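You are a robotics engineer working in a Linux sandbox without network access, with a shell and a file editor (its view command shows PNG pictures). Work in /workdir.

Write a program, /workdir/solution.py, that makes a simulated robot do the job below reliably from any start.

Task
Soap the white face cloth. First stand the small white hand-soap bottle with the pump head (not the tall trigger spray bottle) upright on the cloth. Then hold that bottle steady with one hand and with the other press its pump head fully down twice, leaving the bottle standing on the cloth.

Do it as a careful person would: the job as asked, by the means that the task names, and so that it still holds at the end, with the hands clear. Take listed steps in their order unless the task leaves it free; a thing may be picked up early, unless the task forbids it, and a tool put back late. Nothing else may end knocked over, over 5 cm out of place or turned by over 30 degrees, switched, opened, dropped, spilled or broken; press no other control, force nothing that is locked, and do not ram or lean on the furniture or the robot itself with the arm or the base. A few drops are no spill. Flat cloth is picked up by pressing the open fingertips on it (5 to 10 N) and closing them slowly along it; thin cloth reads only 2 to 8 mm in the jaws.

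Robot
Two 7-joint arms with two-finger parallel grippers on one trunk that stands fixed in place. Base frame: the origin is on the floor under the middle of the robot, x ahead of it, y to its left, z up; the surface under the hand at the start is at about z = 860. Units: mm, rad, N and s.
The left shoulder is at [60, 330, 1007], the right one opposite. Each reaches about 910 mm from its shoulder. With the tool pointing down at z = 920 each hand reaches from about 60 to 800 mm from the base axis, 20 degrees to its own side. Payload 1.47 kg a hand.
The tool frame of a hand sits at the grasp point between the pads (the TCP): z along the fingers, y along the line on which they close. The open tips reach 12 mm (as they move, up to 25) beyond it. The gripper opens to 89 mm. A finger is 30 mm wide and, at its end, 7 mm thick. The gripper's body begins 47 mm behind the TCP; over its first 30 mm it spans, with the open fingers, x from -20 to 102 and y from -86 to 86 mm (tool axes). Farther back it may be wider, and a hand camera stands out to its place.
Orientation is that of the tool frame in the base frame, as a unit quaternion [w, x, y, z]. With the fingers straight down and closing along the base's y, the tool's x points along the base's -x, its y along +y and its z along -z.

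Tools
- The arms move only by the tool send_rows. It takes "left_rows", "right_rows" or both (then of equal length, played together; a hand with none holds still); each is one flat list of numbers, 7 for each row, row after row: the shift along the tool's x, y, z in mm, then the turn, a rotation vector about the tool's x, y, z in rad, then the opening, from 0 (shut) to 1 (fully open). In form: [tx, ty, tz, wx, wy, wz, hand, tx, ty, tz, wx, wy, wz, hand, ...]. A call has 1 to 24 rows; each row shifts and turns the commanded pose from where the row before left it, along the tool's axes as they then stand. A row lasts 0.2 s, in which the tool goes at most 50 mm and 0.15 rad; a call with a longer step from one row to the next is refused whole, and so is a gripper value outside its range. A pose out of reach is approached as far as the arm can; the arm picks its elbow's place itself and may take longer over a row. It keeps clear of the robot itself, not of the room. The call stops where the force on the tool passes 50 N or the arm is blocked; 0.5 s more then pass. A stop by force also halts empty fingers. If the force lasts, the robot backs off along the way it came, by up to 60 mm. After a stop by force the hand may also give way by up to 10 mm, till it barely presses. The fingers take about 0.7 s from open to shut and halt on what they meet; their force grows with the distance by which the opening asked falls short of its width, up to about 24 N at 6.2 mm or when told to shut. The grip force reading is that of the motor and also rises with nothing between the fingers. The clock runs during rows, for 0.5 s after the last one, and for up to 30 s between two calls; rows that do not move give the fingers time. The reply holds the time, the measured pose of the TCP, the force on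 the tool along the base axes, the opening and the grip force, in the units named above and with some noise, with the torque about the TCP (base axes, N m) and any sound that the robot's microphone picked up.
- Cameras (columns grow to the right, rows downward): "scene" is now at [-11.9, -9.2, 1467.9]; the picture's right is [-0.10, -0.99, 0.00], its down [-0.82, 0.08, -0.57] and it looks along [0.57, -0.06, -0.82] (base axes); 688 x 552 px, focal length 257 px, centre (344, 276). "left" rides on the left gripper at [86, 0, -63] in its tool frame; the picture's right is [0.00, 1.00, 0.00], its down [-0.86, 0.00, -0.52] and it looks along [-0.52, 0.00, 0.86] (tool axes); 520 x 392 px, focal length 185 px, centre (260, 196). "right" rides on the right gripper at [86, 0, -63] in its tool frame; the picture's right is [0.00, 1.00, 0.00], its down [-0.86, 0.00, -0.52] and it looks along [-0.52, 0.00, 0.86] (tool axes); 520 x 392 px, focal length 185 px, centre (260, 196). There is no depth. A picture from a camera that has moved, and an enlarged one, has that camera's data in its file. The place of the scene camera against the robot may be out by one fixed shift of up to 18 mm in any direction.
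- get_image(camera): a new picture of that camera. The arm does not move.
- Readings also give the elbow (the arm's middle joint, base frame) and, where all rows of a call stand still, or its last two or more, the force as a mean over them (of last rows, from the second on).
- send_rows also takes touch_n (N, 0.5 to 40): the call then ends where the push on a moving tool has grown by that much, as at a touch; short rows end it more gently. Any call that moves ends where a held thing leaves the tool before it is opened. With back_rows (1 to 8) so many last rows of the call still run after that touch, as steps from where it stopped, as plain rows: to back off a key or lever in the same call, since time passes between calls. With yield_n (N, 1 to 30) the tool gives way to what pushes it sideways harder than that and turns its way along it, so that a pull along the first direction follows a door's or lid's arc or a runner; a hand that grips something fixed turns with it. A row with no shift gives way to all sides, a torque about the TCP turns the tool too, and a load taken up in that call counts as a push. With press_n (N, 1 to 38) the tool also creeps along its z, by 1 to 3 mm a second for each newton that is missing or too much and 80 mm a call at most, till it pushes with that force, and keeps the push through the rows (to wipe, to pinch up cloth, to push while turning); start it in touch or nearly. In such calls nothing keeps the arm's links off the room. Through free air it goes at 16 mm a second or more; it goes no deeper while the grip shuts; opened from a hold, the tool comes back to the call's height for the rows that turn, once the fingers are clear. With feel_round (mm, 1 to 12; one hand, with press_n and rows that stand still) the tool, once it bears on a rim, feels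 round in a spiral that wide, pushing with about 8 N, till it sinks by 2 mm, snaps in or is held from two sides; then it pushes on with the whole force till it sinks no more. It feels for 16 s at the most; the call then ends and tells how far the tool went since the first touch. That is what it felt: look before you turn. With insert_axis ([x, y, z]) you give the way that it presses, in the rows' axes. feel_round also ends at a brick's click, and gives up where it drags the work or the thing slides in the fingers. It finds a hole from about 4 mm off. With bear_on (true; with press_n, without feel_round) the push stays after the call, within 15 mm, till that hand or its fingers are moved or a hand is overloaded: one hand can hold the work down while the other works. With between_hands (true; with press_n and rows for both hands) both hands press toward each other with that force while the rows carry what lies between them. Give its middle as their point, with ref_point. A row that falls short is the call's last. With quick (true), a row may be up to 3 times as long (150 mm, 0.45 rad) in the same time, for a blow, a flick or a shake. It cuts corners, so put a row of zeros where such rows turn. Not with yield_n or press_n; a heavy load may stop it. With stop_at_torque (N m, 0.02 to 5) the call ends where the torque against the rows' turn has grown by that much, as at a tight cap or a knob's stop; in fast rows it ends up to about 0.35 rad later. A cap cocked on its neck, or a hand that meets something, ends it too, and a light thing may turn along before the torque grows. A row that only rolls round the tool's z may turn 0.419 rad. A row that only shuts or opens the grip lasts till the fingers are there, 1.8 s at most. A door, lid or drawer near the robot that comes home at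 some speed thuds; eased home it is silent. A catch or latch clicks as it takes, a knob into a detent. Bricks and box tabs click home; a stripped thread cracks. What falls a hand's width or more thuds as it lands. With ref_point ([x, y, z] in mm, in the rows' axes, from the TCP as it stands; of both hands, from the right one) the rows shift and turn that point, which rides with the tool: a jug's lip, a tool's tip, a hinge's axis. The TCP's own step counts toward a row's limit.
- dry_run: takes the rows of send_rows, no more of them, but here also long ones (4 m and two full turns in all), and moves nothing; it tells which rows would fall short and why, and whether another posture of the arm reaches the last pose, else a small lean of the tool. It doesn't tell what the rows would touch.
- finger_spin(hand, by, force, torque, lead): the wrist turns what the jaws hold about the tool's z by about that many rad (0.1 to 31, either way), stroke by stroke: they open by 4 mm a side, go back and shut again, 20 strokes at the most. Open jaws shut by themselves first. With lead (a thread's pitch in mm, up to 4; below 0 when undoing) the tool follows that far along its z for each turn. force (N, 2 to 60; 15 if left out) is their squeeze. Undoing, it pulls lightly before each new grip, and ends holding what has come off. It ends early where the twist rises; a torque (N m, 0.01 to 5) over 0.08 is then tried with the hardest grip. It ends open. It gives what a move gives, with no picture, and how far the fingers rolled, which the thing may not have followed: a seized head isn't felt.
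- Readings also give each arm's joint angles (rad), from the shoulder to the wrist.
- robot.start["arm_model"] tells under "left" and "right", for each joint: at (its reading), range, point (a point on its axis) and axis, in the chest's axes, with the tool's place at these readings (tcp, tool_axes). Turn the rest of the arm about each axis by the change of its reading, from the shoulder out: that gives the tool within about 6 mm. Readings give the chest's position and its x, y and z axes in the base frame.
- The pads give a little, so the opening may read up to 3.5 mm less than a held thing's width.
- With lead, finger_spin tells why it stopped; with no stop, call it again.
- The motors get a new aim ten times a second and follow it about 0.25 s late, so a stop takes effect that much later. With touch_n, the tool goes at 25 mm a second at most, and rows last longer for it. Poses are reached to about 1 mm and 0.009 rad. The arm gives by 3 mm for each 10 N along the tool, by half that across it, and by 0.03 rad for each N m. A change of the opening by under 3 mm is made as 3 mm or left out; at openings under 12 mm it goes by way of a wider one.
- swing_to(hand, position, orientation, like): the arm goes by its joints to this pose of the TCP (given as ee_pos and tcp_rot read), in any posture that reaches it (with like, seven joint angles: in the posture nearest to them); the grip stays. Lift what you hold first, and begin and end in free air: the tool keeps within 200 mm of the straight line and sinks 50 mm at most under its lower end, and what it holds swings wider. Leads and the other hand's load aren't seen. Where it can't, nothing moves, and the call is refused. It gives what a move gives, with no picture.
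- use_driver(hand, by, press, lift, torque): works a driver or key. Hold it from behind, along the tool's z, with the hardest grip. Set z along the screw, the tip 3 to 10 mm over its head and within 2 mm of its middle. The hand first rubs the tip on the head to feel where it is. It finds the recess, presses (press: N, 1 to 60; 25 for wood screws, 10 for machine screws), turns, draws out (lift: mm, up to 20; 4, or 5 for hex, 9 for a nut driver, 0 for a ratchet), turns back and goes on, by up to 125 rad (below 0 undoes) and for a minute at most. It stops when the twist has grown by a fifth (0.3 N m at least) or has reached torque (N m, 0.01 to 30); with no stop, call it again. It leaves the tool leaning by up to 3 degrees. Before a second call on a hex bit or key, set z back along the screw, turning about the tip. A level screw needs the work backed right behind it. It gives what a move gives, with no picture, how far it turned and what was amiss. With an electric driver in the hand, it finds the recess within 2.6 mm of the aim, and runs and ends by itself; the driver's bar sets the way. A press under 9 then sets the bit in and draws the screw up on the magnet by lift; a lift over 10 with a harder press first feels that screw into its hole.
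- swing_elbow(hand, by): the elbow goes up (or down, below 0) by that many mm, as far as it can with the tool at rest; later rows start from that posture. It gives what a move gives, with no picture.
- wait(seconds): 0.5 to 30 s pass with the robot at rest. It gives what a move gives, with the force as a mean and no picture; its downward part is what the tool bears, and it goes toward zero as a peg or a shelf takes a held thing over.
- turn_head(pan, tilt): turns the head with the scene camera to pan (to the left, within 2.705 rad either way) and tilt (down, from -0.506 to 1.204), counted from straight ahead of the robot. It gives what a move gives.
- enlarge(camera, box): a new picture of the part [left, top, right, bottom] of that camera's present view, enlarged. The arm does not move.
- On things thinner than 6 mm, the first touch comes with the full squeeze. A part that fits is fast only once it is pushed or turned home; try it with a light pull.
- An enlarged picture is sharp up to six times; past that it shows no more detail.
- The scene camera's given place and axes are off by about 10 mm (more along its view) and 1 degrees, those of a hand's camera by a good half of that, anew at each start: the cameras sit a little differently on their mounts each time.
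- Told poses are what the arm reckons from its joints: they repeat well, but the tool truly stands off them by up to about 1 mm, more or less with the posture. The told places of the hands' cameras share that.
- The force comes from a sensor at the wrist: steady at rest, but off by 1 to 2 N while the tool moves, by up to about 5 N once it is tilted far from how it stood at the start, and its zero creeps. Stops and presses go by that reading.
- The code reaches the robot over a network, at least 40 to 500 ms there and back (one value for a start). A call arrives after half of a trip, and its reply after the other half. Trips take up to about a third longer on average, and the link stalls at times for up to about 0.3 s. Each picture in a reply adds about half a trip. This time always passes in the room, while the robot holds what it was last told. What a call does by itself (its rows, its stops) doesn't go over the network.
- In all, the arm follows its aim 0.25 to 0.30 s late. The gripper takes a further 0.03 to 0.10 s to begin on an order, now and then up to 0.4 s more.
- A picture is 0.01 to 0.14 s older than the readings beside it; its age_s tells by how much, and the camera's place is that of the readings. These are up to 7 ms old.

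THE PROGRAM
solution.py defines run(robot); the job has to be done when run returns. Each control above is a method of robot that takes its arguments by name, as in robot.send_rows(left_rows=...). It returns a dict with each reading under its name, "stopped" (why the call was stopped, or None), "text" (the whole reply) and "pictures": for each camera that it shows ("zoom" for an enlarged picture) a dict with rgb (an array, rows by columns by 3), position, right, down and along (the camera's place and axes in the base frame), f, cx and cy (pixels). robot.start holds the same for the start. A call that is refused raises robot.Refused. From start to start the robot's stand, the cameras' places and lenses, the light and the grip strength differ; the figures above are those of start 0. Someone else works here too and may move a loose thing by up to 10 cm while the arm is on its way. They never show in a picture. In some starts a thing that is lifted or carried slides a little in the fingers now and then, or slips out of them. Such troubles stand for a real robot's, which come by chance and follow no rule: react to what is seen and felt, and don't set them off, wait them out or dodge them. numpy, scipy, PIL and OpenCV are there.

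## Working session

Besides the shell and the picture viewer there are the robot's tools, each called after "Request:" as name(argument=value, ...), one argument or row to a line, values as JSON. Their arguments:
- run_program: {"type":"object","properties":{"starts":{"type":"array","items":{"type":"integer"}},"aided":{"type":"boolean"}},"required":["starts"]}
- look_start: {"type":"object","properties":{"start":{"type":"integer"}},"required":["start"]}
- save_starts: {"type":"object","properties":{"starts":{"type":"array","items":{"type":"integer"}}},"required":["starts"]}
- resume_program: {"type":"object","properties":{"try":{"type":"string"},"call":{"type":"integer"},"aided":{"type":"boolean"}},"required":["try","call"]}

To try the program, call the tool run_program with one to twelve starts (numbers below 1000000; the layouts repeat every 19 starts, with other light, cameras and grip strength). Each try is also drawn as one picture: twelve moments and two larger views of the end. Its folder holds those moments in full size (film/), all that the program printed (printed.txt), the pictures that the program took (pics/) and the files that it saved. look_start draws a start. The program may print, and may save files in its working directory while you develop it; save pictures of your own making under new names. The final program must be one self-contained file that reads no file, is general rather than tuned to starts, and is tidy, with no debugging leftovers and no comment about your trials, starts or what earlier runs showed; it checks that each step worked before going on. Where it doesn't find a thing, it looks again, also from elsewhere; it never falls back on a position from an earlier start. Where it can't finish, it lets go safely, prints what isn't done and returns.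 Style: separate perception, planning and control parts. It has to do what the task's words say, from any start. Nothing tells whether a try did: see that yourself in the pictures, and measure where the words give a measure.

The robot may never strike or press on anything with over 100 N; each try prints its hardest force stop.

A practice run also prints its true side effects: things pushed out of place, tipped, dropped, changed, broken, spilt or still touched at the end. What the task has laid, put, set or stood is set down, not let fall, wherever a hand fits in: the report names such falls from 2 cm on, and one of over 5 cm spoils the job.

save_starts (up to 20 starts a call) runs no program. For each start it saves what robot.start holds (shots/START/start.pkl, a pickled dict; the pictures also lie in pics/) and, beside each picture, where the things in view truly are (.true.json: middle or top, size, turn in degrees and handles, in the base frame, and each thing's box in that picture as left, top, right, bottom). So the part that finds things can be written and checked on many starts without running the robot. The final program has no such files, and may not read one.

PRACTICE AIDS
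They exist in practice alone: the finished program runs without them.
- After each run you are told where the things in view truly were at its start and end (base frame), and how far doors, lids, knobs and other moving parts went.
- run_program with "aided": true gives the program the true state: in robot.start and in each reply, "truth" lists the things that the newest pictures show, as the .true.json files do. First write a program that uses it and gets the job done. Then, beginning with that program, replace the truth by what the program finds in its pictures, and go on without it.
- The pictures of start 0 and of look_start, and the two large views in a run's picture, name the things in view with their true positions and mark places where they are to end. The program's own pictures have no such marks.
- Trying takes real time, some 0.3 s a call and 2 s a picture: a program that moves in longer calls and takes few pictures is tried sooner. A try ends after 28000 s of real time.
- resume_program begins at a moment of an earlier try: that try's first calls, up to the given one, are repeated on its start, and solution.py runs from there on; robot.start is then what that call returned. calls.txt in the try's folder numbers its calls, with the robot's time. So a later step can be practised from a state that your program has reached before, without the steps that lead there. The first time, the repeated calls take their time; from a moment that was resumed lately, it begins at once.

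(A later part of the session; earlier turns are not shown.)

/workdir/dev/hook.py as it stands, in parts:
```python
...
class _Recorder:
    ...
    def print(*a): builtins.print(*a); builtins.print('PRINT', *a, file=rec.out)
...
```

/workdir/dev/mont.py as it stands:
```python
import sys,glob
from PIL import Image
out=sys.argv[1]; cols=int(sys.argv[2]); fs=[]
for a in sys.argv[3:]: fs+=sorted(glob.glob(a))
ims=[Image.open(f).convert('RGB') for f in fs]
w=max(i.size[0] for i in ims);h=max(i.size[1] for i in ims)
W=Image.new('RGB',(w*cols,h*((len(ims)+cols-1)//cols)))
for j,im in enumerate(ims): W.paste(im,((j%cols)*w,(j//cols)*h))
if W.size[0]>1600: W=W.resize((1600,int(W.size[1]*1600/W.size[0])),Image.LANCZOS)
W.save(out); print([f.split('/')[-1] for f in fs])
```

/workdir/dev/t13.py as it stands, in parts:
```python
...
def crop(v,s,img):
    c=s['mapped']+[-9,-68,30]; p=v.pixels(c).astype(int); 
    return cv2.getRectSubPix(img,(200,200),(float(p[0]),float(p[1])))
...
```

Request:
run_program(
  starts=[3001,3002,3003,3004,3005,3006,3007,3008,3009,3010,3011,3012],
  aided=false,
)

```text
start 3001: the program ran to its end; ended at 193 s after 145 calls; force stops 0; side effects: none; picture: runs/017_start3001/film.png
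truly, at the start (base frame, mm): hand soap bottle middle [748.0, -222.0, 924.0], turned -117.0 degrees; face cloth middle [433.0, -132.0, 863.0], its own corners [[340.0, -35.0, 863.0], [334.0, -219.0, 864.0], [520.0, -226.0, 863.0], [525.0, -42.0, 863.0]], 100% lying open; soap pump middle [747.0, -222.0, 1003.0], slid to -0.0 (shut 0.0, open 9.0); lighter button middle [597.0, 59.0, 884.0], slid to -0.0 (shut 0.0, open 5.0); candle lighter middle [599.0, 79.0, 870.0], turned 86.0 degrees; plastic scraper middle [594.0, -135.0, 867.0], turned -86.0 degrees
truly, at the end (base frame, mm): hand soap bottle middle [433.0, -137.0, 928.0], turned 62.0 degrees; face cloth middle [433.0, -132.0, 863.0], its own corners [[340.0, -35.0, 863.0], [334.0, -219.0, 864.0], [520.0, -226.0, 863.0], [525.0, -42.0, 863.0]], 100% lying open; soap pump middle [435.0, -138.0, 1007.0], slid to -0.0 (shut 0.0, open 9.0); small dish middle [605.0, -295.0, 875.0], turned -90.0 degrees; hair dryer middle [666.0, -539.0, 883.0], turned -90.0 degrees; bath oil cap middle [739.0, -291.0, 975.0], turned -125.0 degrees; hair dryer plug middle [650.0, -738.0, 1053.0], turned -180.0 degrees
truly, parts that move: soap pump slides from 0 (shut) to 9 (open) mm: -0 at the start, -0 to 9 on the way, -0 at the end; lighter button slides from 0 (shut) to 5 (open) mm: -0 at the start, -0 to -0 on the way, -0 at the end; floss lid turns from 0 (shut) to 120 (open) degrees: -0 at the start, -0 to -0 on the way, -0 at the end; cool shot button slides from 0 (shut) to 4 (open) mm: -0 at the start, -0 to -0 on the way, -0 at the end; hair dryer switch slides from 0 (shut) to 28 (open) mm: 0 at the start, 0 to 0 on the way, 0 at the end; lighter safety slide slides from 0 (shut) to 10 (open) mm: 0 at the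 start, 0 to 0 on the way, 0 at the end; top vanity drawer slides from 0 (shut) to 615 (open) mm: 0 at the start, 0 to 0 on the way, 0 at the end; corner cabinet drawer slides from 0 (shut) to 615 (open) mm: 0 at the start, 0 to 0 on the way, 0 at the end

start 3002: the program ran to its end; ended at 223 s after 141 calls; force stops 0; side effects: none; picture: runs/017_start3002/film.png
truly, at the start (base frame, mm): hand soap bottle middle [648.0, -272.0, 924.0], turned -117.0 degrees; face cloth middle [333.0, -182.0, 863.0], its own corners [[240.0, -85.0, 863.0], [234.0, -269.0, 864.0], [420.0, -276.0, 863.0], [425.0, -92.0, 863.0]], 100% lying open; soap pump middle [647.0, -272.0, 1003.0], slid to -0.0 (shut 0.0, open 9.0); bath oil cap middle [639.0, -341.0, 975.0], turned -125.0 degrees; lighter button middle [497.0, 9.0, 884.0], slid to -0.0 (shut 0.0, open 5.0); small dish middle [505.0, -345.0, 875.0], turned -90.0 degrees; candle lighter middle [499.0, 29.0, 870.0], turned 86.0 degrees; hair dryer middle [566.0, -589.0, 883.0], turned -90.0 degrees; plastic scraper middle [494.0, -185.0, 867.0], turned -86.0 degrees; bath oil bottle middle [639.0, -341.0, 919.0], turned -125.0 degrees; mouthwash cap middle [665.0, -220.0, 970.0], turned -130.0 degrees; cool shot button middle [551.0, -608.0, 887.0], slid to -0.0 (shut 0.0, open 4.0); candle lid middle [645.0, -25.0, 923.0], turned -90.0 degrees; candle snuffer middle [563.0, 140.0, 877.0], turned 88.0 degrees; hair dryer plug middle [550.0, -788.0, 1053.0], turned -180.0 degrees
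truly, at the end (base frame, mm): hand soap bottle middle [337.0, -183.0, 928.0], turned 68.0 degrees; face cloth middle [333.0, -182.0, 863.0], its own corners [[240.0, -85.0, 863.0], [234.0, -269.0, 864.0], [420.0, -276.0, 863.0], [425.0, -92.0, 863.0]], 100% lying open; soap pump middle [339.0, -184.0, 1007.0], slid to -0.0 (shut 0.0, open 9.0); bath oil cap middle [640.0, -342.0, 975.0], turned -123.0 degrees; small dish middle [505.0, -345.0, 875.0], turned -90.0 degrees; hair dryer middle [566.0, -589.0, 883.0], turned -90.0 degrees; bath oil bottle middle [640.0, -342.0, 919.0], turned -123.0 degrees; mouthwash cap middle [665.0, -220.0, 970.0], turned -130.0 degrees; spray bottle trigger middle [734.0, 210.0, 1085.0], turned to -0.0 degrees (shut 0.0, open 20.0); sponge middle [630.0, 300.0, 876.0]; plastic scraper middle [494.0, -185.0, 867.0], turned -86.0 degrees; hair dryer plug middle [550.0, -788.0, 1053.0], turned -180.0 degrees; mouthwash bottle middle [665.0, -220.0, 918.0], turned -130.0 degrees; electric toothbrush middle [750.0, 375.0, 967.0], turned -90.0 degrees
truly, parts that move: soap pump slides from 0 (shut) to 9 (open) mm: -0 at the start, -0 to 9 on the way, -0 at the end; lighter button slides from 0 (shut) to 5 (open) mm: -0 at the start, -0 to -0 on the way, -0 at the end; cool shot button slides from 0 (shut) to 4 (open) mm: -0 at the start, -0 to -0 on the way, -0 at the end; spray bottle trigger turns from 0 (shut) to 20 (open) degrees: -0 at the start, -0 to -0 on the way, -0 at the end; floss lid turns from 0 (shut) to 120 (open) degrees: -0 at the start, -0 to -0 on the way, -0 at the end; lighter safety slide slides from 0 (shut) to 10 (open) mm: 0 at the start, 0 to 0 on the way, 0 at the end; hair dryer switch slides from 0 (shut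) to 28 (open) mm: 0 at the start, 0 to 0 on the way, 0 at the end; corner cabinet drawer slides from 0 (shut) to 615 (open) mm: 0 at the start, 0 to 0 on the way, 0 at the end

start 3003: the program ran to its end; ended at 213 s after 113 calls; force stops 0; side effects: none; picture: runs/017_start3003/film.png
truly, at the start (base frame, mm): hand soap bottle middle [648.0, -373.0, 924.0], turned -117.0 degrees; face cloth middle [333.0, -282.0, 863.0], its own corners [[240.0, -185.0, 863.0], [234.0, -369.0, 864.0], [420.0, -376.0, 863.0], [425.0, -192.0, 863.0]], 100% lying open; soap pump middle [647.0, -372.0, 1003.0], slid to -0.0 (shut 0.0, open 9.0); lighter button middle [497.0, -91.0, 884.0], slid to -0.0 (shut 0.0, open 5.0); candle lighter middle [499.0, -71.0, 870.0], turned 86.0 degrees; candle snuffer middle [563.0, 40.0, 877.0], turned 88.0 degrees
truly, at the end (base frame, mm): hand soap bottle middle [336.0, -287.0, 928.0], turned 62.0 degrees; face cloth middle [333.0, -282.0, 863.0], its own corners [[240.0, -185.0, 863.0], [234.0, -369.0, 864.0], [420.0, -376.0, 863.0], [425.0, -192.0, 863.0]], 100% lying open; soap pump middle [338.0, -288.0, 1007.0], slid to -0.0 (shut 0.0, open 9.0); bath oil cap middle [639.0, -441.0, 975.0], turned -125.0 degrees; small dish middle [505.0, -445.0, 875.0], turned -90.0 degrees; mouthwash cap middle [665.0, -320.0, 970.0], turned -130.0 degrees; plastic scraper middle [494.0, -285.0, 867.0], turned -86.0 degrees; bath oil bottle middle [639.0, -441.0, 919.0], turned -125.0 degrees; mouthwash bottle middle [665.0, -320.0, 918.0], turned -130.0 degrees; lighter safety slide middle [494.0, -141.0, 882.0], slid to 0.0 (shut 0.0, open 10.0)
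truly, parts that move: soap pump slides from 0 (shut) to 9 (open) mm: -0 at the start, -0 to 9 on the way, -0 at the end; lighter button slides from 0 (shut) to 5 (open) mm: -0 at the start, -0 to -0 on the way, -0 at the end; lighter safety slide slides from 0 (shut) to 10 (open) mm: 0 at the start, 0 to 0 on the way, 0 at the end; floss lid turns from 0 (shut) to 120 (open) degrees: -0 at the start, -0 to -0 on the way, -0 at the end; cool shot button slides from 0 (shut) to 4 (open) mm: -0 at the start, -0 to -0 on the way, -0 at the end; top vanity drawer slides from 0 (shut) to 615 (open) mm: 0 at the start, 0 to 0 on the way, 0 at the end; hair dryer switch slides from 0 (shut) to 28 (open) mm: 0 at the start, 0 to 0 on the way, 0 at the end; corner cabinet drawer slides from 0 (shut) to 615 (open) mm: 0 at the start, 0 to 0 on the way, 0 at the end

start 3004: the program ran to its end; ended at 197 s after 111 calls; force stops 0; side effects: none; picture: runs/017_start3004/film.png
truly, at the start (base frame, mm): hand soap bottle middle [698.0, -273.0, 924.0], turned -117.0 degrees; face cloth middle [383.0, -182.0, 863.0], its own corners [[290.0, -85.0, 863.0], [284.0, -269.0, 864.0], [470.0, -276.0, 863.0], [475.0, -92.0, 863.0]], 100% lying open; soap pump middle [697.0, -272.0, 1003.0], slid to -0.0 (shut 0.0, open 9.0); lighter button middle [547.0, 9.0, 884.0], slid to -0.0 (shut 0.0, open 5.0); candle lighter middle [549.0, 29.0, 870.0], turned 86.0 degrees; candle lid middle [695.0, -25.0, 923.0], turned -90.0 degrees; spray bottle trigger middle [785.0, 210.0, 1085.0], turned to -0.0 degrees (shut 0.0, open 20.0); candle snuffer middle [613.0, 140.0, 877.0], turned 88.0 degrees; small dish middle [555.0, -345.0, 875.0], turned -90.0 degrees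; jar candle middle [695.0, -25.0, 893.0], turned -90.0 degrees; plastic scraper middle [544.0, -185.0, 867.0], turned -86.0 degrees; mouthwash cap middle [715.0, -220.0, 970.0], turned -130.0 degrees; tealight holder middle [700.0, 85.0, 873.0], turned -90.0 degrees
truly, at the end (base frame, mm): hand soap bottle middle [388.0, -186.0, 928.0], turned 71.0 degrees; face cloth middle [383.0, -182.0, 863.0], its own corners [[290.0, -85.0, 863.0], [284.0, -269.0, 864.0], [470.0, -276.0, 863.0], [475.0, -92.0, 863.0]], 100% lying open; soap pump middle [390.0, -187.0, 1007.0], slid to -0.0 (shut 0.0, open 9.0); bath oil cap middle [689.0, -341.0, 975.0], turned -125.0 degrees; small dish middle [555.0, -345.0, 875.0], turned -90.0 degrees; hair dryer middle [616.0, -589.0, 883.0], turned -90.0 degrees; bath oil bottle middle [689.0, -341.0, 919.0], turned -125.0 degrees; plastic scraper middle [544.0, -185.0, 867.0], turned -86.0 degrees; mouthwash cap middle [715.0, -220.0, 970.0], turned -130.0 degrees; spray bottle trigger middle [785.0, 210.0, 1085.0], turned to -0.0 degrees (shut 0.0, open 20.0); sponge middle [680.0, 300.0, 876.0]
truly, parts that move: soap pump slides from 0 (shut) to 9 (open) mm: -0 at the start, -0 to 9 on the way, -0 at the end; lighter button slides from 0 (shut) to 5 (open) mm: -0 at the start, -0 to -0 on the way, -0 at the end; spray bottle trigger turns from 0 (shut) to 20 (open) degrees: -0 at the start, -0 to -0 on the way, -0 at the end; floss lid turns from 0 (shut) to 120 (open) degrees: -0 at the start, -0 to -0 on the way, -0 at the end; cool shot button slides from 0 (shut) to 4 (open) mm: -0 at the start, -0 to -0 on the way, -0 at the end; hair dryer switch slides from 0 (shut) to 28 (open) mm: 0 at the start, 0 to 0 on the way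, 0 at the end; lighter safety slide slides from 0 (shut) to 10 (open) mm: 0 at the start, 0 to 0 on the way, 0 at the end; corner cabinet drawer slides from 0 (shut) to 615 (open) mm: 0 at the start, 0 to 0 on the way, 0 at the end

start 3005: the program ran to its end; ended at 204 s after 123 calls; force stops 0; side effects: none; picture: runs/017_start3005/film.png
truly, at the start (base frame, mm): hand soap bottle middle [748.0, -372.0, 924.0], turned -117.0 degrees; face cloth middle [433.0, -282.0, 863.0], its own corners [[340.0, -185.0, 863.0], [334.0, -369.0, 864.0], [520.0, -376.0, 863.0], [525.0, -192.0, 863.0]], 100% lying open; soap pump middle [747.0, -372.0, 1003.0], slid to -0.0 (shut 0.0, open 9.0); lighter button middle [597.0, -91.0, 884.0], slid to -0.0 (shut 0.0, open 5.0); candle lighter middle [599.0, -71.0, 870.0], turned 86.0 degrees; small dish middle [605.0, -445.0, 875.0], turned -90.0 degrees
truly, at the end (base frame, mm): hand soap bottle middle [437.0, -288.0, 928.0], turned 62.0 degrees; face cloth middle [433.0, -282.0, 863.0], its own corners [[340.0, -185.0, 863.0], [334.0, -369.0, 864.0], [520.0, -376.0, 863.0], [525.0, -192.0, 863.0]], 100% lying open; soap pump middle [439.0, -288.0, 1007.0], slid to -0.0 (shut 0.0, open 9.0); small dish middle [605.0, -445.0, 875.0], turned -90.0 degrees; plastic scraper middle [594.0, -285.0, 867.0], turned -86.0 degrees; bath oil cap middle [739.0, -441.0, 975.0], turned -125.0 degrees; mouthwash cap middle [765.0, -320.0, 970.0], turned -130.0 degrees
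truly, parts that move: soap pump slides from 0 (shut) to 9 (open) mm: -0 at the start, -0 to 9 on the way, -0 at the end; lighter button slides from 0 (shut) to 5 (open) mm: -0 at the start, -0 to -0 on the way, -0 at the end; lighter safety slide slides from 0 (shut) to 10 (open) mm: 0 at the start, 0 to 0 on the way, 0 at the end; floss lid turns from 0 (shut) to 120 (open) degrees: -0 at the start, -0 to -0 on the way, -0 at the end; top vanity drawer slides from 0 (shut) to 615 (open) mm: 0 at the start, 0 to 0 on the way, 0 at the end; cool shot button slides from 0 (shut) to 4 (open) mm: -0 at the start, -0 to -0 on the way, -0 at the end; hair dryer switch slides from 0 (shut) to 28 (open) mm: 0 at the start, 0 to 0 on the way, 0 at the end; corner cabinet drawer slides from 0 (shut) to 615 (open) mm: 0 at the start, 0 to 0 on the way, 0 at the end

start 3006: the program ran to its end; ended at 188 s after 113 calls; force stops 0; side effects: none; picture: runs/017_start3006/film.png
truly, at the start (base frame, mm): hand soap bottle middle [648.0, -323.0, 924.0], turned -117.0 degrees; face cloth middle [333.0, -232.0, 863.0], its own corners [[240.0, -135.0, 863.0], [234.0, -319.0, 864.0], [420.0, -326.0, 863.0], [425.0, -142.0, 863.0]], 100% lying open; soap pump middle [647.0, -322.0, 1003.0], slid to -0.0 (shut 0.0, open 9.0); lighter button middle [497.0, -41.0, 884.0], slid to -0.0 (shut 0.0, open 5.0); candle lighter middle [499.0, -21.0, 870.0], turned 86.0 degrees; candle snuffer middle [563.0, 90.0, 877.0], turned 88.0 degrees; bath oil cap middle [639.0, -391.0, 975.0], turned -125.0 degrees; small dish middle [505.0, -395.0, 875.0], turned -90.0 degrees; candle lid middle [645.0, -75.0, 923.0], turned -90.0 degrees; spray bottle trigger middle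 [735.0, 160.0, 1085.0], turned to -0.0 degrees (shut 0.0, open 20.0); jar candle middle [645.0, -75.0, 893.0], turned -90.0 degrees; hair dryer middle [566.0, -639.0, 883.0], turned -90.0 degrees; tealight holder middle [650.0, 35.0, 873.0], turned -90.0 degrees; plastic scraper middle [494.0, -235.0, 867.0], turned -86.0 degrees; bath oil bottle middle [639.0, -391.0, 919.0], turned -125.0 degrees; mouthwash cap middle [665.0, -270.0, 970.0], turned -130.0 degrees
truly, at the end (base frame, mm): hand soap bottle middle [340.0, -231.0, 928.0], turned 53.0 degrees; face cloth middle [333.0, -232.0, 863.0], its own corners [[240.0, -135.0, 863.0], [234.0, -319.0, 864.0], [420.0, -326.0, 863.0], [425.0, -142.0, 863.0]], 100% lying open; soap pump middle [342.0, -232.0, 1007.0], slid to -0.0 (shut 0.0, open 9.0); bath oil cap middle [639.0, -391.0, 975.0], turned -125.0 degrees; small dish middle [505.0, -395.0, 875.0], turned -90.0 degrees; mouthwash cap middle [665.0, -270.0, 970.0], turned -130.0 degrees; bath oil bottle middle [639.0, -391.0, 919.0], turned -125.0 degrees; plastic scraper middle [494.0, -235.0, 867.0], turned -86.0 degrees; hair dryer middle [566.0, -639.0, 883.0], turned -90.0 degrees; mouthwash bottle middle [665.0, -270.0, 918.0], turned -130.0 degrees; spray bottle trigger middle [735.0, 160.0, 1085.0], turned to -0.0 degrees (shut 0.0, open 20.0); sponge middle [630.0, 250.0, 876.0]
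truly, parts that move: soap pump slides from 0 (shut) to 9 (open) mm: -0 at the start, -0 to 9 on the way, -0 at the end; lighter button slides from 0 (shut) to 5 (open) mm: -0 at the start, -0 to -0 on the way, -0 at the end; spray bottle trigger turns from 0 (shut) to 20 (open) degrees: -0 at the start, -0 to -0 on the way, -0 at the end; floss lid turns from 0 (shut) to 120 (open) degrees: -0 at the start, -0 to -0 on the way, -0 at the end; lighter safety slide slides from 0 (shut) to 10 (open) mm: 0 at the start, 0 to 0 on the way, 0 at the end; cool shot button slides from 0 (shut) to 4 (open) mm: -0 at the start, -0 to -0 on the way, -0 at the end; hair dryer switch slides from 0 (shut) to 28 (open) mm: 0 at the start, 0 to 0 on the way, 0 at the end; top vanity drawer slides from 0 (shut) to 615 (open) mm: 0 at the start, 0 to 0 on the way, 0 at the end

start 3007: the program ran to its end; ended at 177 s after 121 calls; force stops 0; side effects: none; picture: runs/017_start3007/film.png
truly, at the start (base frame, mm): hand soap bottle middle [698.0, -173.0, 924.0], turned -117.0 degrees; face cloth middle [383.0, -82.0, 863.0], its own corners [[290.0, 15.0, 863.0], [284.0, -169.0, 864.0], [470.0, -176.0, 863.0], [475.0, 8.0, 863.0]], 100% lying open; soap pump middle [697.0, -172.0, 1003.0], slid to -0.0 (shut 0.0, open 9.0); lighter button middle [547.0, 109.0, 884.0], slid to -0.0 (shut 0.0, open 5.0); candle lighter middle [549.0, 129.0, 870.0], turned 86.0 degrees; plastic scraper middle [544.0, -85.0, 867.0], turned -86.0 degrees; small dish middle [555.0, -245.0, 875.0], turned -90.0 degrees
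truly, at the end (base frame, mm): hand soap bottle middle [387.0, -76.0, 928.0], turned 70.0 degrees; face cloth middle [383.0, -82.0, 863.0], its own corners [[290.0, 15.0, 863.0], [284.0, -169.0, 864.0], [470.0, -176.0, 863.0], [475.0, 8.0, 863.0]], 100% lying open; soap pump middle [389.0, -77.0, 1007.0], slid to -0.0 (shut 0.0, open 9.0); hair dryer middle [616.0, -489.0, 883.0], turned -90.0 degrees; hair dryer plug middle [600.0, -688.0, 1053.0], turned 180.0 degrees; small dish middle [555.0, -245.0, 875.0], turned -90.0 degrees; bath oil cap middle [689.0, -241.0, 975.0], turned -125.0 degrees; spray bottle trigger middle [785.0, 310.0, 1085.0], turned to -0.0 degrees (shut 0.0, open 20.0); candle snuffer middle [613.0, 240.0, 877.0], turned 88.0 degrees; sponge middle [680.0, 400.0, 876.0]; bath oil bottle middle [689.0, -241.0, 919.0], turned -125.0 degrees
truly, parts that move: soap pump slides from 0 (shut) to 9 (open) mm: -0 at the start, -0 to 9 on the way, -0 at the end; lighter button slides from 0 (shut) to 5 (open) mm: -0 at the start, -0 to -0 on the way, -0 at the end; spray bottle trigger turns from 0 (shut) to 20 (open) degrees: -0 at the start, -0 to -0 on the way, -0 at the end; floss lid turns from 0 (shut) to 120 (open) degrees: -0 at the start, -0 to -0 on the way, -0 at the end; lighter safety slide slides from 0 (shut) to 10 (open) mm: 0 at the start, 0 to 0 on the way, 0 at the end; cool shot button slides from 0 (shut) to 4 (open) mm: -0 at the start, -0 to -0 on the way, -0 at the end; top vanity drawer slides from 0 (shut) to 615 (open) mm: 0 at the start, 0 to 0 on the way, 0 at the end; hair dryer switch slides from 0 (shut) to 28 (open) mm: 0 at the start, 0 to 0 on the way, 0 at the end

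start 3008: the program ran to its end; ended at 165 s after 111 calls; force stops 0; side effects: none; picture: runs/017_start3008/film.png
truly, at the start (base frame, mm): hand soap bottle middle [748.0, -223.0, 924.0], turned -117.0 degrees; face cloth middle [433.0, -132.0, 863.0], its own corners [[340.0, -35.0, 863.0], [334.0, -219.0, 864.0], [520.0, -226.0, 863.0], [525.0, -42.0, 863.0]], 100% lying open; soap pump middle [747.0, -222.0, 1003.0], slid to -0.0 (shut 0.0, open 9.0); lighter button middle [597.0, 59.0, 884.0], slid to -0.0 (shut 0.0, open 5.0); candle lighter middle [599.0, 78.0, 870.0], turned 86.0 degrees; plastic scraper middle [594.0, -135.0, 867.0], turned -86.0 degrees; small dish middle [605.0, -295.0, 875.0], turned -90.0 degrees
truly, at the end (base frame, mm): hand soap bottle middle [435.0, -142.0, 928.0], turned 72.0 degrees; face cloth middle [433.0, -132.0, 863.0], its own corners [[340.0, -35.0, 863.0], [334.0, -219.0, 864.0], [520.0, -226.0, 863.0], [525.0, -42.0, 863.0]], 100% lying open; soap pump middle [437.0, -142.0, 1007.0], slid to -0.0 (shut 0.0, open 9.0); small dish middle [605.0, -295.0, 875.0], turned -90.0 degrees; hair dryer middle [666.0, -540.0, 883.0], turned -90.0 degrees; bath oil cap middle [739.0, -291.0, 975.0], turned -125.0 degrees; hair dryer plug middle [650.0, -738.0, 1053.0], turned 180.0 degrees
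truly, parts that move: soap pump slides from 0 (shut) to 9 (open) mm: -0 at the start, -0 to 9 on the way, -0 at the end; lighter button slides from 0 (shut) to 5 (open) mm: -0 at the start, -0 to -0 on the way, -0 at the end; floss lid turns from 0 (shut) to 120 (open) degrees: -0 at the start, -0 to -0 on the way, -0 at the end; cool shot button slides from 0 (shut) to 4 (open) mm: -0 at the start, -0 to -0 on the way, -0 at the end; lighter safety slide slides from 0 (shut) to 10 (open) mm: 0 at the start, 0 to 0 on the way, 0 at the end; top vanity drawer slides from 0 (shut) to 615 (open) mm: 0 at the start, 0 to 0 on the way, 0 at the end; hair dryer switch slides from 0 (shut) to 28 (open) mm: 0 at the start, 0 to 0 on the way, 0 at the end; corner cabinet drawer slides from 0 (shut) to 615 (open) mm: 0 at the start, 0 to 0 on the way, 0 at the end

start 3009: the program ran to its end; ended at 171 s after 111 calls; force stops 0; side effects: none; picture: runs/017_start3009/film.png
truly, at the start (base frame, mm): hand soap bottle middle [648.0, -273.0, 924.0], turned -117.0 degrees; face cloth middle [333.0, -182.0, 863.0], its own corners [[240.0, -85.0, 863.0], [234.0, -269.0, 864.0], [420.0, -276.0, 863.0], [425.0, -92.0, 863.0]], 100% lying open; soap pump middle [647.0, -272.0, 1003.0], slid to -0.0 (shut 0.0, open 9.0); lighter button middle [497.0, 9.0, 884.0], slid to -0.0 (shut 0.0, open 5.0); candle lighter middle [499.0, 29.0, 870.0], turned 86.0 degrees; candle lid middle [645.0, -25.0, 923.0], turned -90.0 degrees; plastic scraper middle [494.0, -185.0, 867.0], turned -86.0 degrees; candle snuffer middle [563.0, 140.0, 877.0], turned 88.0 degrees; jar candle middle [645.0, -25.0, 893.0], turned -90.0 degrees; mouthwash cap middle [665.0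, -220.0, 970.0], turned -130.0 degrees; tealight holder middle [650.0, 85.0, 873.0], turned -90.0 degrees; spray bottle trigger middle [735.0, 210.0, 1085.0], turned to -0.0 degrees (shut 0.0, open 20.0); small dish middle [505.0, -345.0, 875.0], turned -90.0 degrees; mouthwash bottle middle [665.0, -220.0, 918.0], turned -130.0 degrees; spray bottle middle [725.0, 175.0, 995.0], turned -105.0 degrees; bath oil cap middle [639.0, -341.0, 975.0], turned -125.0 degrees
truly, at the end (base frame, mm): hand soap bottle middle [335.0, -182.0, 928.0], turned 63.0 degrees; face cloth middle [333.0, -182.0, 863.0], its own corners [[240.0, -85.0, 863.0], [234.0, -269.0, 864.0], [420.0, -276.0, 863.0], [425.0, -92.0, 863.0]], 100% lying open; soap pump middle [337.0, -183.0, 1007.0], slid to -0.0 (shut 0.0, open 9.0); bath oil cap middle [639.0, -341.0, 975.0], turned -125.0 degrees; small dish middle [505.0, -345.0, 875.0], turned -90.0 degrees; bath oil bottle middle [639.0, -341.0, 919.0], turned -125.0 degrees; hair dryer middle [566.0, -589.0, 883.0], turned -90.0 degrees; mouthwash cap middle [665.0, -220.0, 970.0], turned -130.0 degrees; spray bottle trigger middle [735.0, 210.0, 1085.0], turned to -0.0 degrees (shut 0.0, open 20.0); sponge middle [630.0, 300.0, 876.0]; plastic scraper middle [494.0, -185.0, 867.0], turned -86.0 degrees; hair dryer plug middle [550.0, -788.0, 1053.0], turned 180.0 degrees; mouthwash bottle middle [665.0, -220.0, 918.0], turned -130.0 degrees; electric toothbrush middle [750.0, 375.0, 967.0], turned -90.0 degrees
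truly, parts that move: soap pump slides from 0 (shut) to 9 (open) mm: -0 at the start, -0 to 9 on the way, -0 at the end; lighter button slides from 0 (shut) to 5 (open) mm: -0 at the start, -0 to -0 on the way, -0 at the end; spray bottle trigger turns from 0 (shut) to 20 (open) degrees: -0 at the start, -0 to -0 on the way, -0 at the end; floss lid turns from 0 (shut) to 120 (open) degrees: -0 at the start, -0 to -0 on the way, -0 at the end; lighter safety slide slides from 0 (shut) to 10 (open) mm: 0 at the start, 0 to 0 on the way, 0 at the end; top vanity drawer slides from 0 (shut) to 615 (open) mm: 0 at the start, 0 to 0 on the way, 0 at the end; cool shot button slides from 0 (shut) to 4 (open) mm: -0 at the start, -0 to -0 on the way, -0 at the end; hair dryer switch slides from 0 (shut) to 28 (open) mm: 0 at the start, 0 to 0 on the way, 0 at the end

start 3010: the program ran to its end; ended at 167 s after 122 calls; force stops 0; side effects: none; picture: runs/017_start3010/film.png
truly, at the start (base frame, mm): hand soap bottle middle [648.0, -372.0, 924.0], turned -117.0 degrees; face cloth middle [333.0, -282.0, 863.0], its own corners [[240.0, -185.0, 863.0], [234.0, -369.0, 864.0], [420.0, -376.0, 863.0], [425.0, -192.0, 863.0]], 100% lying open; soap pump middle [647.0, -372.0, 1003.0], slid to -0.0 (shut 0.0, open 9.0); lighter button middle [497.0, -91.0, 884.0], slid to -0.0 (shut 0.0, open 5.0); candle lighter middle [499.0, -71.0, 870.0], turned 86.0 degrees; candle snuffer middle [563.0, 40.0, 877.0], turned 88.0 degrees; bath oil cap middle [639.0, -441.0, 975.0], turned -125.0 degrees; candle lid middle [645.0, -125.0, 923.0], turned -90.0 degrees; small dish middle [505.0, -445.0, 875.0], turned -90.0 degrees; plastic scraper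 middle [494.0, -285.0, 867.0], turned -86.0 degrees; mouthwash cap middle [665.0, -320.0, 970.0], turned -130.0 degrees; jar candle middle [645.0, -125.0, 893.0], turned -90.0 degrees; tealight holder middle [650.0, -15.0, 873.0], turned -90.0 degrees
truly, at the end (base frame, mm): hand soap bottle middle [336.0, -286.0, 928.0], turned 61.0 degrees; face cloth middle [333.0, -282.0, 863.0], its own corners [[240.0, -185.0, 863.0], [234.0, -369.0, 864.0], [420.0, -376.0, 863.0], [425.0, -192.0, 863.0]], 100% lying open; soap pump middle [338.0, -287.0, 1007.0], slid to -0.0 (shut 0.0, open 9.0); bath oil cap middle [639.0, -441.0, 975.0], turned -125.0 degrees; small dish middle [505.0, -445.0, 875.0], turned -90.0 degrees; mouthwash cap middle [665.0, -320.0, 970.0], turned -130.0 degrees; plastic scraper middle [494.0, -285.0, 867.0], turned -86.0 degrees; bath oil bottle middle [639.0, -441.0, 919.0], turned -125.0 degrees; mouthwash bottle middle [665.0, -320.0, 918.0], turned -130.0 degrees; lighter safety slide middle [494.0, -141.0, 882.0], slid to 0.0 (shut 0.0, open 10.0)
truly, parts that move: soap pump slides from 0 (shut) to 9 (open) mm: -0 at the start, -0 to 9 on the way, -0 at the end; lighter button slides from 0 (shut) to 5 (open) mm: -0 at the start, -0 to -0 on the way, -0 at the end; lighter safety slide slides from 0 (shut) to 10 (open) mm: 0 at the start, 0 to 0 on the way, 0 at the end; floss lid turns from 0 (shut) to 120 (open) degrees: -0 at the start, -0 to -0 on the way, -0 at the end; cool shot button slides from 0 (shut) to 4 (open) mm: -0 at the start, -0 to -0 on the way, -0 at the end; top vanity drawer slides from 0 (shut) to 615 (open) mm: 0 at the start, 0 to 0 on the way, 0 at the end; hair dryer switch slides from 0 (shut) to 28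 (open) mm: 0 at the start, 0 to 0 on the way, 0 at the end; corner cabinet drawer slides from 0 (shut) to 615 (open) mm: 0 at the start, 0 to 0 on the way, 0 at the end

start 3011: the program ran to its end; ended at 246 s after 155 calls; force stops 0; side effects: none; picture: runs/017_start3011/film.png
truly, at the start (base frame, mm): hand soap bottle middle [698.0, -273.0, 924.0], turned -117.0 degrees; face cloth middle [383.0, -182.0, 863.0], its own corners [[290.0, -85.0, 863.0], [284.0, -269.0, 864.0], [470.0, -276.0, 863.0], [475.0, -92.0, 863.0]], 100% lying open; soap pump middle [697.0, -272.0, 1003.0], slid to -0.0 (shut 0.0, open 9.0); lighter button middle [547.0, 9.0, 884.0], slid to -0.0 (shut 0.0, open 5.0); candle lighter middle [549.0, 29.0, 870.0], turned 86.0 degrees
truly, at the end (base frame, mm): hand soap bottle middle [389.0, -184.0, 928.0], turned 56.0 degrees; face cloth middle [383.0, -182.0, 863.0], its own corners [[290.0, -85.0, 863.0], [284.0, -269.0, 864.0], [470.0, -276.0, 863.0], [475.0, -92.0, 863.0]], 100% lying open; soap pump middle [390.0, -185.0, 1007.0], slid to -0.0 (shut 0.0, open 9.0); bath oil cap middle [689.0, -341.0, 975.0], turned -125.0 degrees; small dish middle [555.0, -345.0, 875.0], turned -90.0 degrees; hair dryer middle [616.0, -589.0, 883.0], turned -90.0 degrees; bath oil bottle middle [689.0, -341.0, 919.0], turned -125.0 degrees; plastic scraper middle [544.0, -185.0, 867.0], turned -86.0 degrees; mouthwash cap middle [715.0, -220.0, 970.0], turned -130.0 degrees; spray bottle trigger middle [785.0, 210.0, 1085.0], turned to -0.0 degrees (shut 0.0, open 20.0); sponge middle [680.0, 300.0, 876.0]
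truly, parts that move: soap pump slides from 0 (shut) to 9 (open) mm: -0 at the start, -0 to 9 on the way, -0 at the end; lighter button slides from 0 (shut) to 5 (open) mm: -0 at the start, -0 to -0 on the way, -0 at the end; spray bottle trigger turns from 0 (shut) to 20 (open) degrees: -0 at the start, -0 to -0 on the way, -0 at the end; floss lid turns from 0 (shut) to 120 (open) degrees: -0 at the start, -0 to -0 on the way, -0 at the end; lighter safety slide slides from 0 (shut) to 10 (open) mm: 0 at the start, 0 to 0 on the way, 0 at the end; top vanity drawer slides from 0 (shut) to 615 (open) mm: 0 at the start, 0 to 0 on the way, 0 at the end; cool shot button slides from 0 (shut) to 4 (open) mm: -0 at the start, -0 to -0 on the way, -0 at the end; hair dryer switch slides from 0 (shut) to 28 (open) mm: 0 at the start, 0 to 0 on the way, 0 at the end

start 3012: the program ran to its end; ended at 184 s after 111 calls; force stops 0; side effects: none; picture: runs/017_start3012/film.png
truly, at the start (base frame, mm): hand soap bottle middle [748.0, -372.0, 924.0], turned -117.0 degrees; face cloth middle [433.0, -282.0, 863.0], its own corners [[340.0, -185.0, 863.0], [334.0, -369.0, 864.0], [520.0, -376.0, 863.0], [525.0, -192.0, 863.0]], 100% lying open; soap pump middle [747.0, -372.0, 1003.0], slid to -0.0 (shut 0.0, open 9.0)
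truly, at the end (base frame, mm): hand soap bottle middle [433.0, -286.0, 928.0], turned 63.0 degrees; face cloth middle [433.0, -282.0, 863.0], its own corners [[340.0, -185.0, 863.0], [334.0, -369.0, 864.0], [520.0, -376.0, 863.0], [525.0, -192.0, 863.0]], 100% lying open; soap pump middle [435.0, -287.0, 1007.0], slid to -0.0 (shut 0.0, open 9.0); small dish middle [605.0, -445.0, 875.0], turned -90.0 degrees; plastic scraper middle [594.0, -285.0, 867.0], turned -86.0 degrees; bath oil cap middle [739.0, -441.0, 975.0], turned -125.0 degrees; mouthwash cap middle [765.0, -320.0, 970.0], turned -130.0 degrees
truly, parts that move: soap pump slides from 0 (shut) to 9 (open) mm: -0 at the start, -0 to 9 on the way, -0 at the end; lighter safety slide slides from 0 (shut) to 10 (open) mm: 0 at the start, 0 to 0 on the way, 0 at the end; floss lid turns from 0 (shut) to 120 (open) degrees: -0 at the start, -0 to -0 on the way, -0 at the end; lighter button slides from 0 (shut) to 5 (open) mm: -0 at the start, -0 to -0 on the way, -0 at the end; cool shot button slides from 0 (shut) to 4 (open) mm: -0 at the start, -0 to -0 on the way, -0 at the end; top vanity drawer slides from 0 (shut) to 615 (open) mm: 0 at the start, 0 to 0 on the way, 0 at the end; hair dryer switch slides from 0 (shut) to 28 (open) mm: 0 at the start, 0 to 0 on the way, 0 at the end; corner cabinet drawer slides from 0 (shut) to 615 (open) mm: 0 at the start, 0 to 0 on the way, 0 at the end
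```

```bash
cd /workdir; python3 - <<'EOF'
import glob,re
for d in sorted(glob.glob('runs/017_*'))+sorted(glob.glob('runs/015_*')):
    L=[l.split() for l in open(d+'/calls.txt') if l[0].isdigit()]
    s=''.join({'send_rows':'s','get_image':'g','enlarge':'z','swing_to':'W','turn_head':'H'}[l[3]] for l in L)
    t=[float(l[1]) for l in L]
    m=list(re.finditer(r's{14,}',s))[-1]
    dur=[round(t[i]-t[i-1],1) for i in range(m.start(),m.end())]
    carry=s[s.rindex('z'):s.index('W',s.rindex('z'))]
    print(d[5:],'regrips',len(re.findall('sssg',carry)),'touch-descents',sum(x>3.1 for x in dur[1:]),dur,repr(open(d+'/printed.txt').read()))
EOF
ls runs/017_start3002/pics/*_right.png | sed -n 11,26p | tr '\n' ' '; python3 dev/mont.py /tmp/m.png 4 $(ls runs/017_start3002/pics/*_right.png | sed -n 13,24p) >/dev/null
```

```text
017_start3001 regrips 3 touch-descents 2 [2.3, 1.8, 2.1, 4.2, 2.0, 1.1, 1.0, 1.0, 1.0, 1.7, 0.8, 4.0, 2.0, 1.1, 1.1, 1.0, 1.1, 1.4, 1.6, 1.3, 2.2] ''
017_start3002 regrips 3 touch-descents 2 [2.5, 1.9, 2.2, 3.9, 2.2, 1.2, 1.1, 1.3, 1.2, 1.6, 1.0, 3.6, 2.2, 1.2, 1.2, 1.3, 1.1, 1.6, 1.8, 1.3, 2.4] ''
017_start3003 regrips 0 touch-descents 2 [2.8, 2.1, 2.4, 4.2, 2.4, 1.4, 1.4, 1.4, 1.4, 1.9, 1.2, 4.3, 2.4, 1.4, 1.4, 1.3, 1.5, 1.8, 2.0, 1.6, 2.7] ''
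017_start3004 regrips 0 touch-descents 2 [2.7, 2.2, 2.3, 3.9, 2.3, 1.3, 1.3, 1.3, 1.3, 1.7, 1.1, 3.9, 2.3, 1.3, 1.3, 1.3, 1.3, 1.7, 2.0, 1.5, 2.5] ''
017_start3005 regrips 1 touch-descents 2 [2.6, 2.0, 2.3, 3.8, 2.3, 1.3, 1.2, 1.3, 1.3, 1.7, 1.1, 3.9, 2.3, 1.2, 1.3, 1.3, 1.3, 1.6, 1.9, 1.5, 2.5] ''
017_start3006 regrips 0 touch-descents 2 [2.6, 1.8, 2.2, 4.0, 2.2, 1.3, 1.2, 1.2, 1.3, 1.7, 1.0, 3.9, 2.2, 1.2, 1.3, 1.2, 1.3, 1.6, 1.8, 1.5, 2.4] ''
017_start3007 regrips 1 touch-descents 2 [2.3, 2.2, 2.1, 3.8, 2.1, 1.1, 1.0, 1.1, 1.0, 1.5, 0.9, 3.8, 2.1, 1.0, 1.1, 1.0, 1.1, 1.4, 1.7, 1.3, 2.2] ''
017_start3008 regrips 0 touch-descents 2 [2.3, 1.8, 2.0, 4.0, 2.0, 1.1, 1.0, 1.1, 1.0, 1.5, 0.8, 3.9, 2.0, 1.1, 1.1, 1.0, 1.1, 1.4, 1.7, 1.2, 2.2] ''
017_start3009 regrips 0 touch-descents 2 [2.4, 1.8, 2.1, 3.9, 2.1, 1.1, 1.1, 1.1, 1.1, 1.5, 0.9, 3.9, 2.1, 1.1, 1.1, 1.1, 1.1, 1.5, 1.7, 1.3, 2.4] ''
017_start3010 regrips 1 touch-descents 2 [2.2, 1.7, 2.0, 3.7, 2.0, 0.9, 1.0, 1.0, 1.3, 0.8, 3.7, 1.9, 1.0, 1.0, 1.0, 1.0, 1.3, 1.6, 1.6, 2.2] ''
017_start3011 regrips 4 touch-descents 2 [2.6, 2.0, 2.2, 4.0, 2.2, 1.2, 1.3, 1.2, 1.2, 1.7, 1.0, 4.0, 2.3, 1.2, 1.3, 1.2, 1.2, 1.6, 1.9, 1.5, 2.4] ''
017_start3012 regrips 0 touch-descents 2 [2.5, 2.1, 2.3, 4.0, 2.1, 1.2, 1.2, 1.2, 1.3, 1.6, 1.0, 3.9, 2.2, 1.3, 1.1, 1.3, 1.2, 1.6, 1.8, 1.4, 2.4] ''
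015_start200 regrips 0 touch-descents 2 [2.5, 2.0, 2.1, 4.5, 2.2, 1.1, 1.2, 1.1, 1.2, 1.8, 0.9, 3.9, 2.2, 1.2, 1.1, 1.2, 1.1, 1.6, 1.7, 1.4, 2.3] ''
015_start201 regrips 1 touch-descents 2 [2.4, 1.9, 3.0, 4.1, 2.1, 1.2, 1.2, 1.2, 1.1, 1.6, 0.9, 3.7, 2.2, 1.4, 1.1, 1.1, 1.4, 1.5, 1.8, 1.5, 2.3] ''
015_start202 regrips 1 touch-descents 2 [2.8, 2.1, 2.3, 4.1, 2.3, 1.4, 1.3, 1.3, 1.4, 1.7, 1.1, 4.2, 2.4, 1.3, 1.4, 1.3, 1.5, 1.7, 1.9, 1.6, 2.5] 'Setback: the soap bottle does not stand where it was expected.\n'
015_start203 regrips 0 touch-descents 2 [2.7, 2.0, 2.3, 3.9, 2.3, 1.3, 1.3, 1.3, 1.3, 1.6, 1.1, 4.2, 2.3, 1.3, 1.2, 1.3, 1.3, 1.6, 1.9, 1.5, 2.5] ''
015_start204 regrips 0 touch-descents 2 [2.2, 1.7, 2.0, 3.8, 2.0, 1.0, 1.0, 1.0, 1.0, 1.4, 0.8, 3.7, 2.0, 1.0, 1.0, 1.0, 1.0, 1.6, 1.6, 1.2, 2.2] ''
015_start205 regrips 2 touch-descents 2 [2.9, 2.0, 2.3, 4.2, 2.3, 1.2, 1.3, 1.2, 1.3, 1.8, 1.1, 3.8, 2.3, 1.2, 1.4, 1.2, 1.3, 1.9, 1.9, 1.4, 2.5] ''
015_start206 regrips 1 touch-descents 2 [2.5, 2.0, 2.1, 4.0, 2.2, 1.2, 1.1, 1.4, 1.2, 1.6, 1.0, 3.9, 2.2, 1.2, 1.2, 1.1, 1.2, 2.4, 1.8, 1.5, 2.3] ''
015_start207 regrips 2 touch-descents 2 [2.5, 1.9, 2.1, 3.9, 2.1, 1.1, 1.1, 1.2, 1.1, 1.5, 0.9, 4.0, 2.1, 1.2, 1.1, 1.1, 1.1, 1.6, 1.7, 1.3, 2.3] ''
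015_start208 regrips 0 touch-descents 2 [2.5, 1.8, 2.2, 3.9, 2.1, 1.1, 1.2, 1.1, 1.2, 1.8, 0.9, 3.9, 2.1, 1.2, 1.2, 1.1, 1.2, 1.2, 1.8, 1.7, 1.3, 2.5] ''
015_start209 regrips 0 touch-descents 2 [2.6, 2.0, 2.3, 4.0, 2.2, 1.3, 1.2, 1.2, 1.2, 1.7, 1.2, 4.1, 2.2, 1.2, 1.3, 1.3, 1.2, 1.7, 1.8, 1.6, 2.4] ''
015_start210 regrips 0 touch-descents 2 [2.3, 1.9, 2.0, 3.9, 2.1, 1.1, 1.2, 1.0, 1.1, 1.5, 0.9, 4.0, 2.1, 1.0, 1.1, 1.1, 1.1, 1.7, 1.6, 1.5, 2.3] ''
015_start211 regrips 1 touch-descents 2 [2.4, 1.7, 1.9, 3.9, 2.0, 1.0, 0.9, 1.0, 1.0, 1.3, 0.8, 3.8, 2.0, 0.9, 1.0, 1.0, 1.0, 1.4, 1.5, 1.2, 2.2] ''
runs/017_start3002/pics/042_right.png runs/017_start3002/pics/044_right.png runs/017_start3002/pics/047_right.png runs/017_start3002/pics/049_right.png runs/017_start3002/pics/051_right.png runs/017_start3002/pics/054_right.png runs/017_start3002/pics/056_right.png runs/017_start3002/pics/059_right.png runs/017_start3002/pics/061_right.png runs/017_start3002/pics/064_right.png runs/017_start3002/pics/066_right.png runs/017_start3002/pics/071_right.png runs/017_start3002/pics/074_right.png runs/017_start3002/pics/076_right.png runs/017_start3002/pics/078_right.png runs/017_start3002/pics/081_right.png 
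```

View /tmp/m.png

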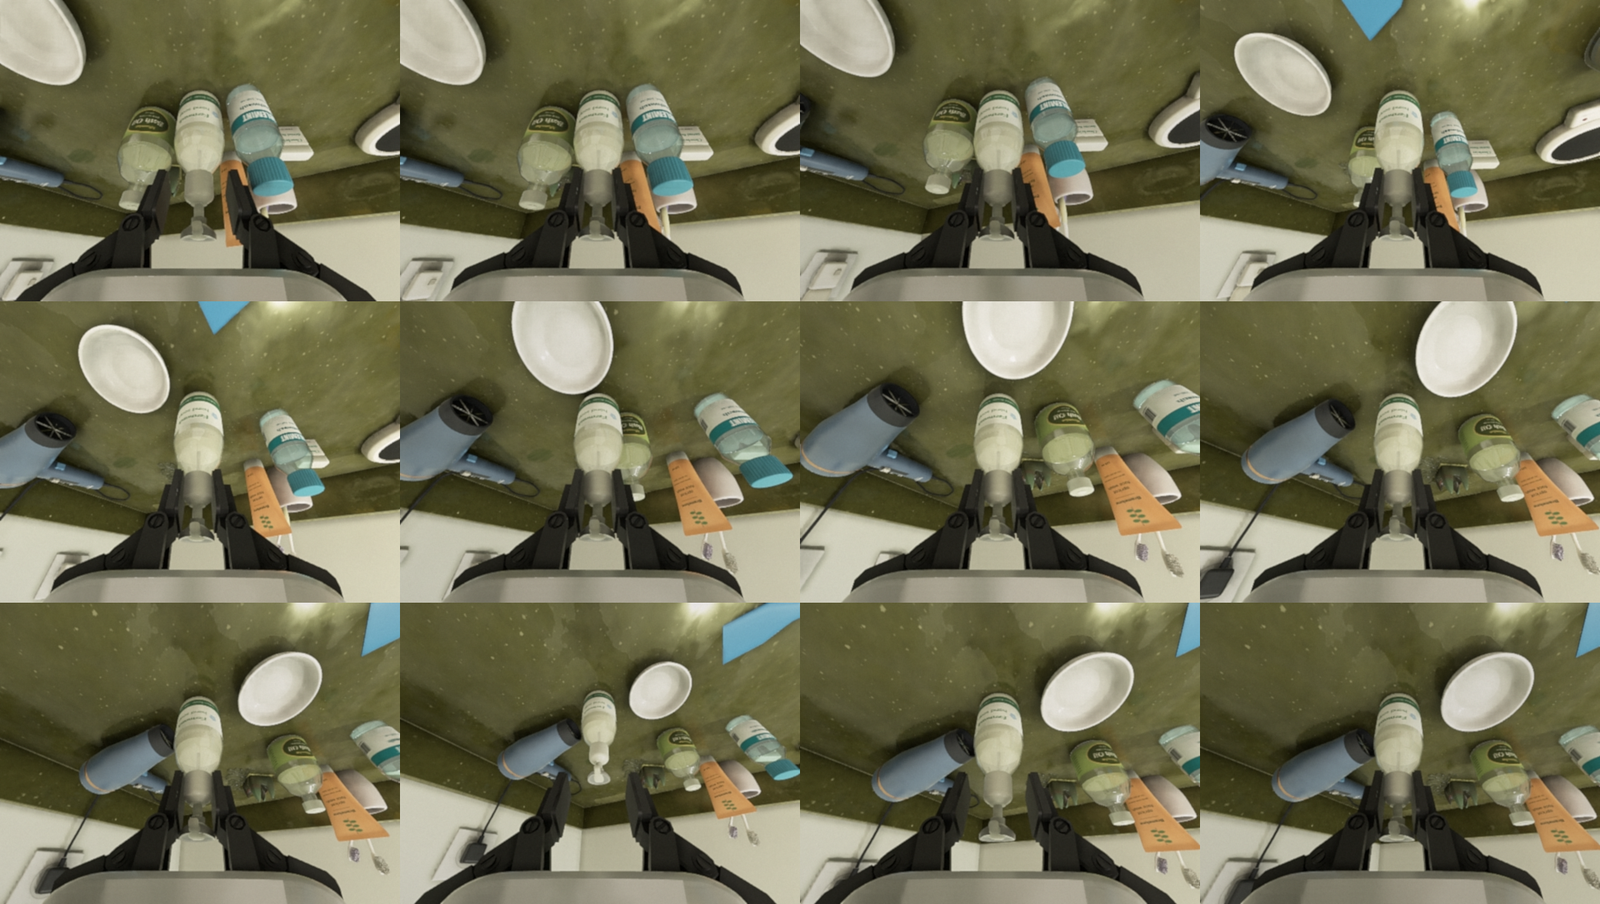

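```bash
cd /workdir; python3 - <<'EOF'
import glob,re
from PIL import Image,ImageDraw
tiles=[]
for d in sorted(glob.glob('runs/017_*')):
    L=[l.split() for l in open(d+'/calls.txt') if l[0].isdigit()]
    s=''.join({'send_rows':'s','get_image':'g','enlarge':'z','swing_to':'W','turn_head':'H'}[l[3]] for l in L)
    pics=[p for p in sorted(glob.glob(d+'/pics/*.png')) if '/000_' not in p]
    idx=[i for i,c in enumerate(s) if c in 'gz']; assert len(idx)==len(pics),(len(idx),len(pics))
    P=dict(zip(idx,pics)); a=s.rindex('z'); b=s.index('W',a)
    for m in re.finditer('g(?=sssg)',s[a:b]):
        im=Image.open(P[a+m.start()]).convert('RGB').crop((160,70,360,350)).resize((260,364)); ImageDraw.Draw(im).text((4,4),d[-4:],fill='red'); tiles.append(im)
W=Image.new('RGB',(260*7,364*2))
for i,t in enumerate(tiles): W.paste(t,((i%7)*260,(i//7)*364))
W.save('/tmp/m.png'); print(len(tiles))
EOF
```

```text
13
```

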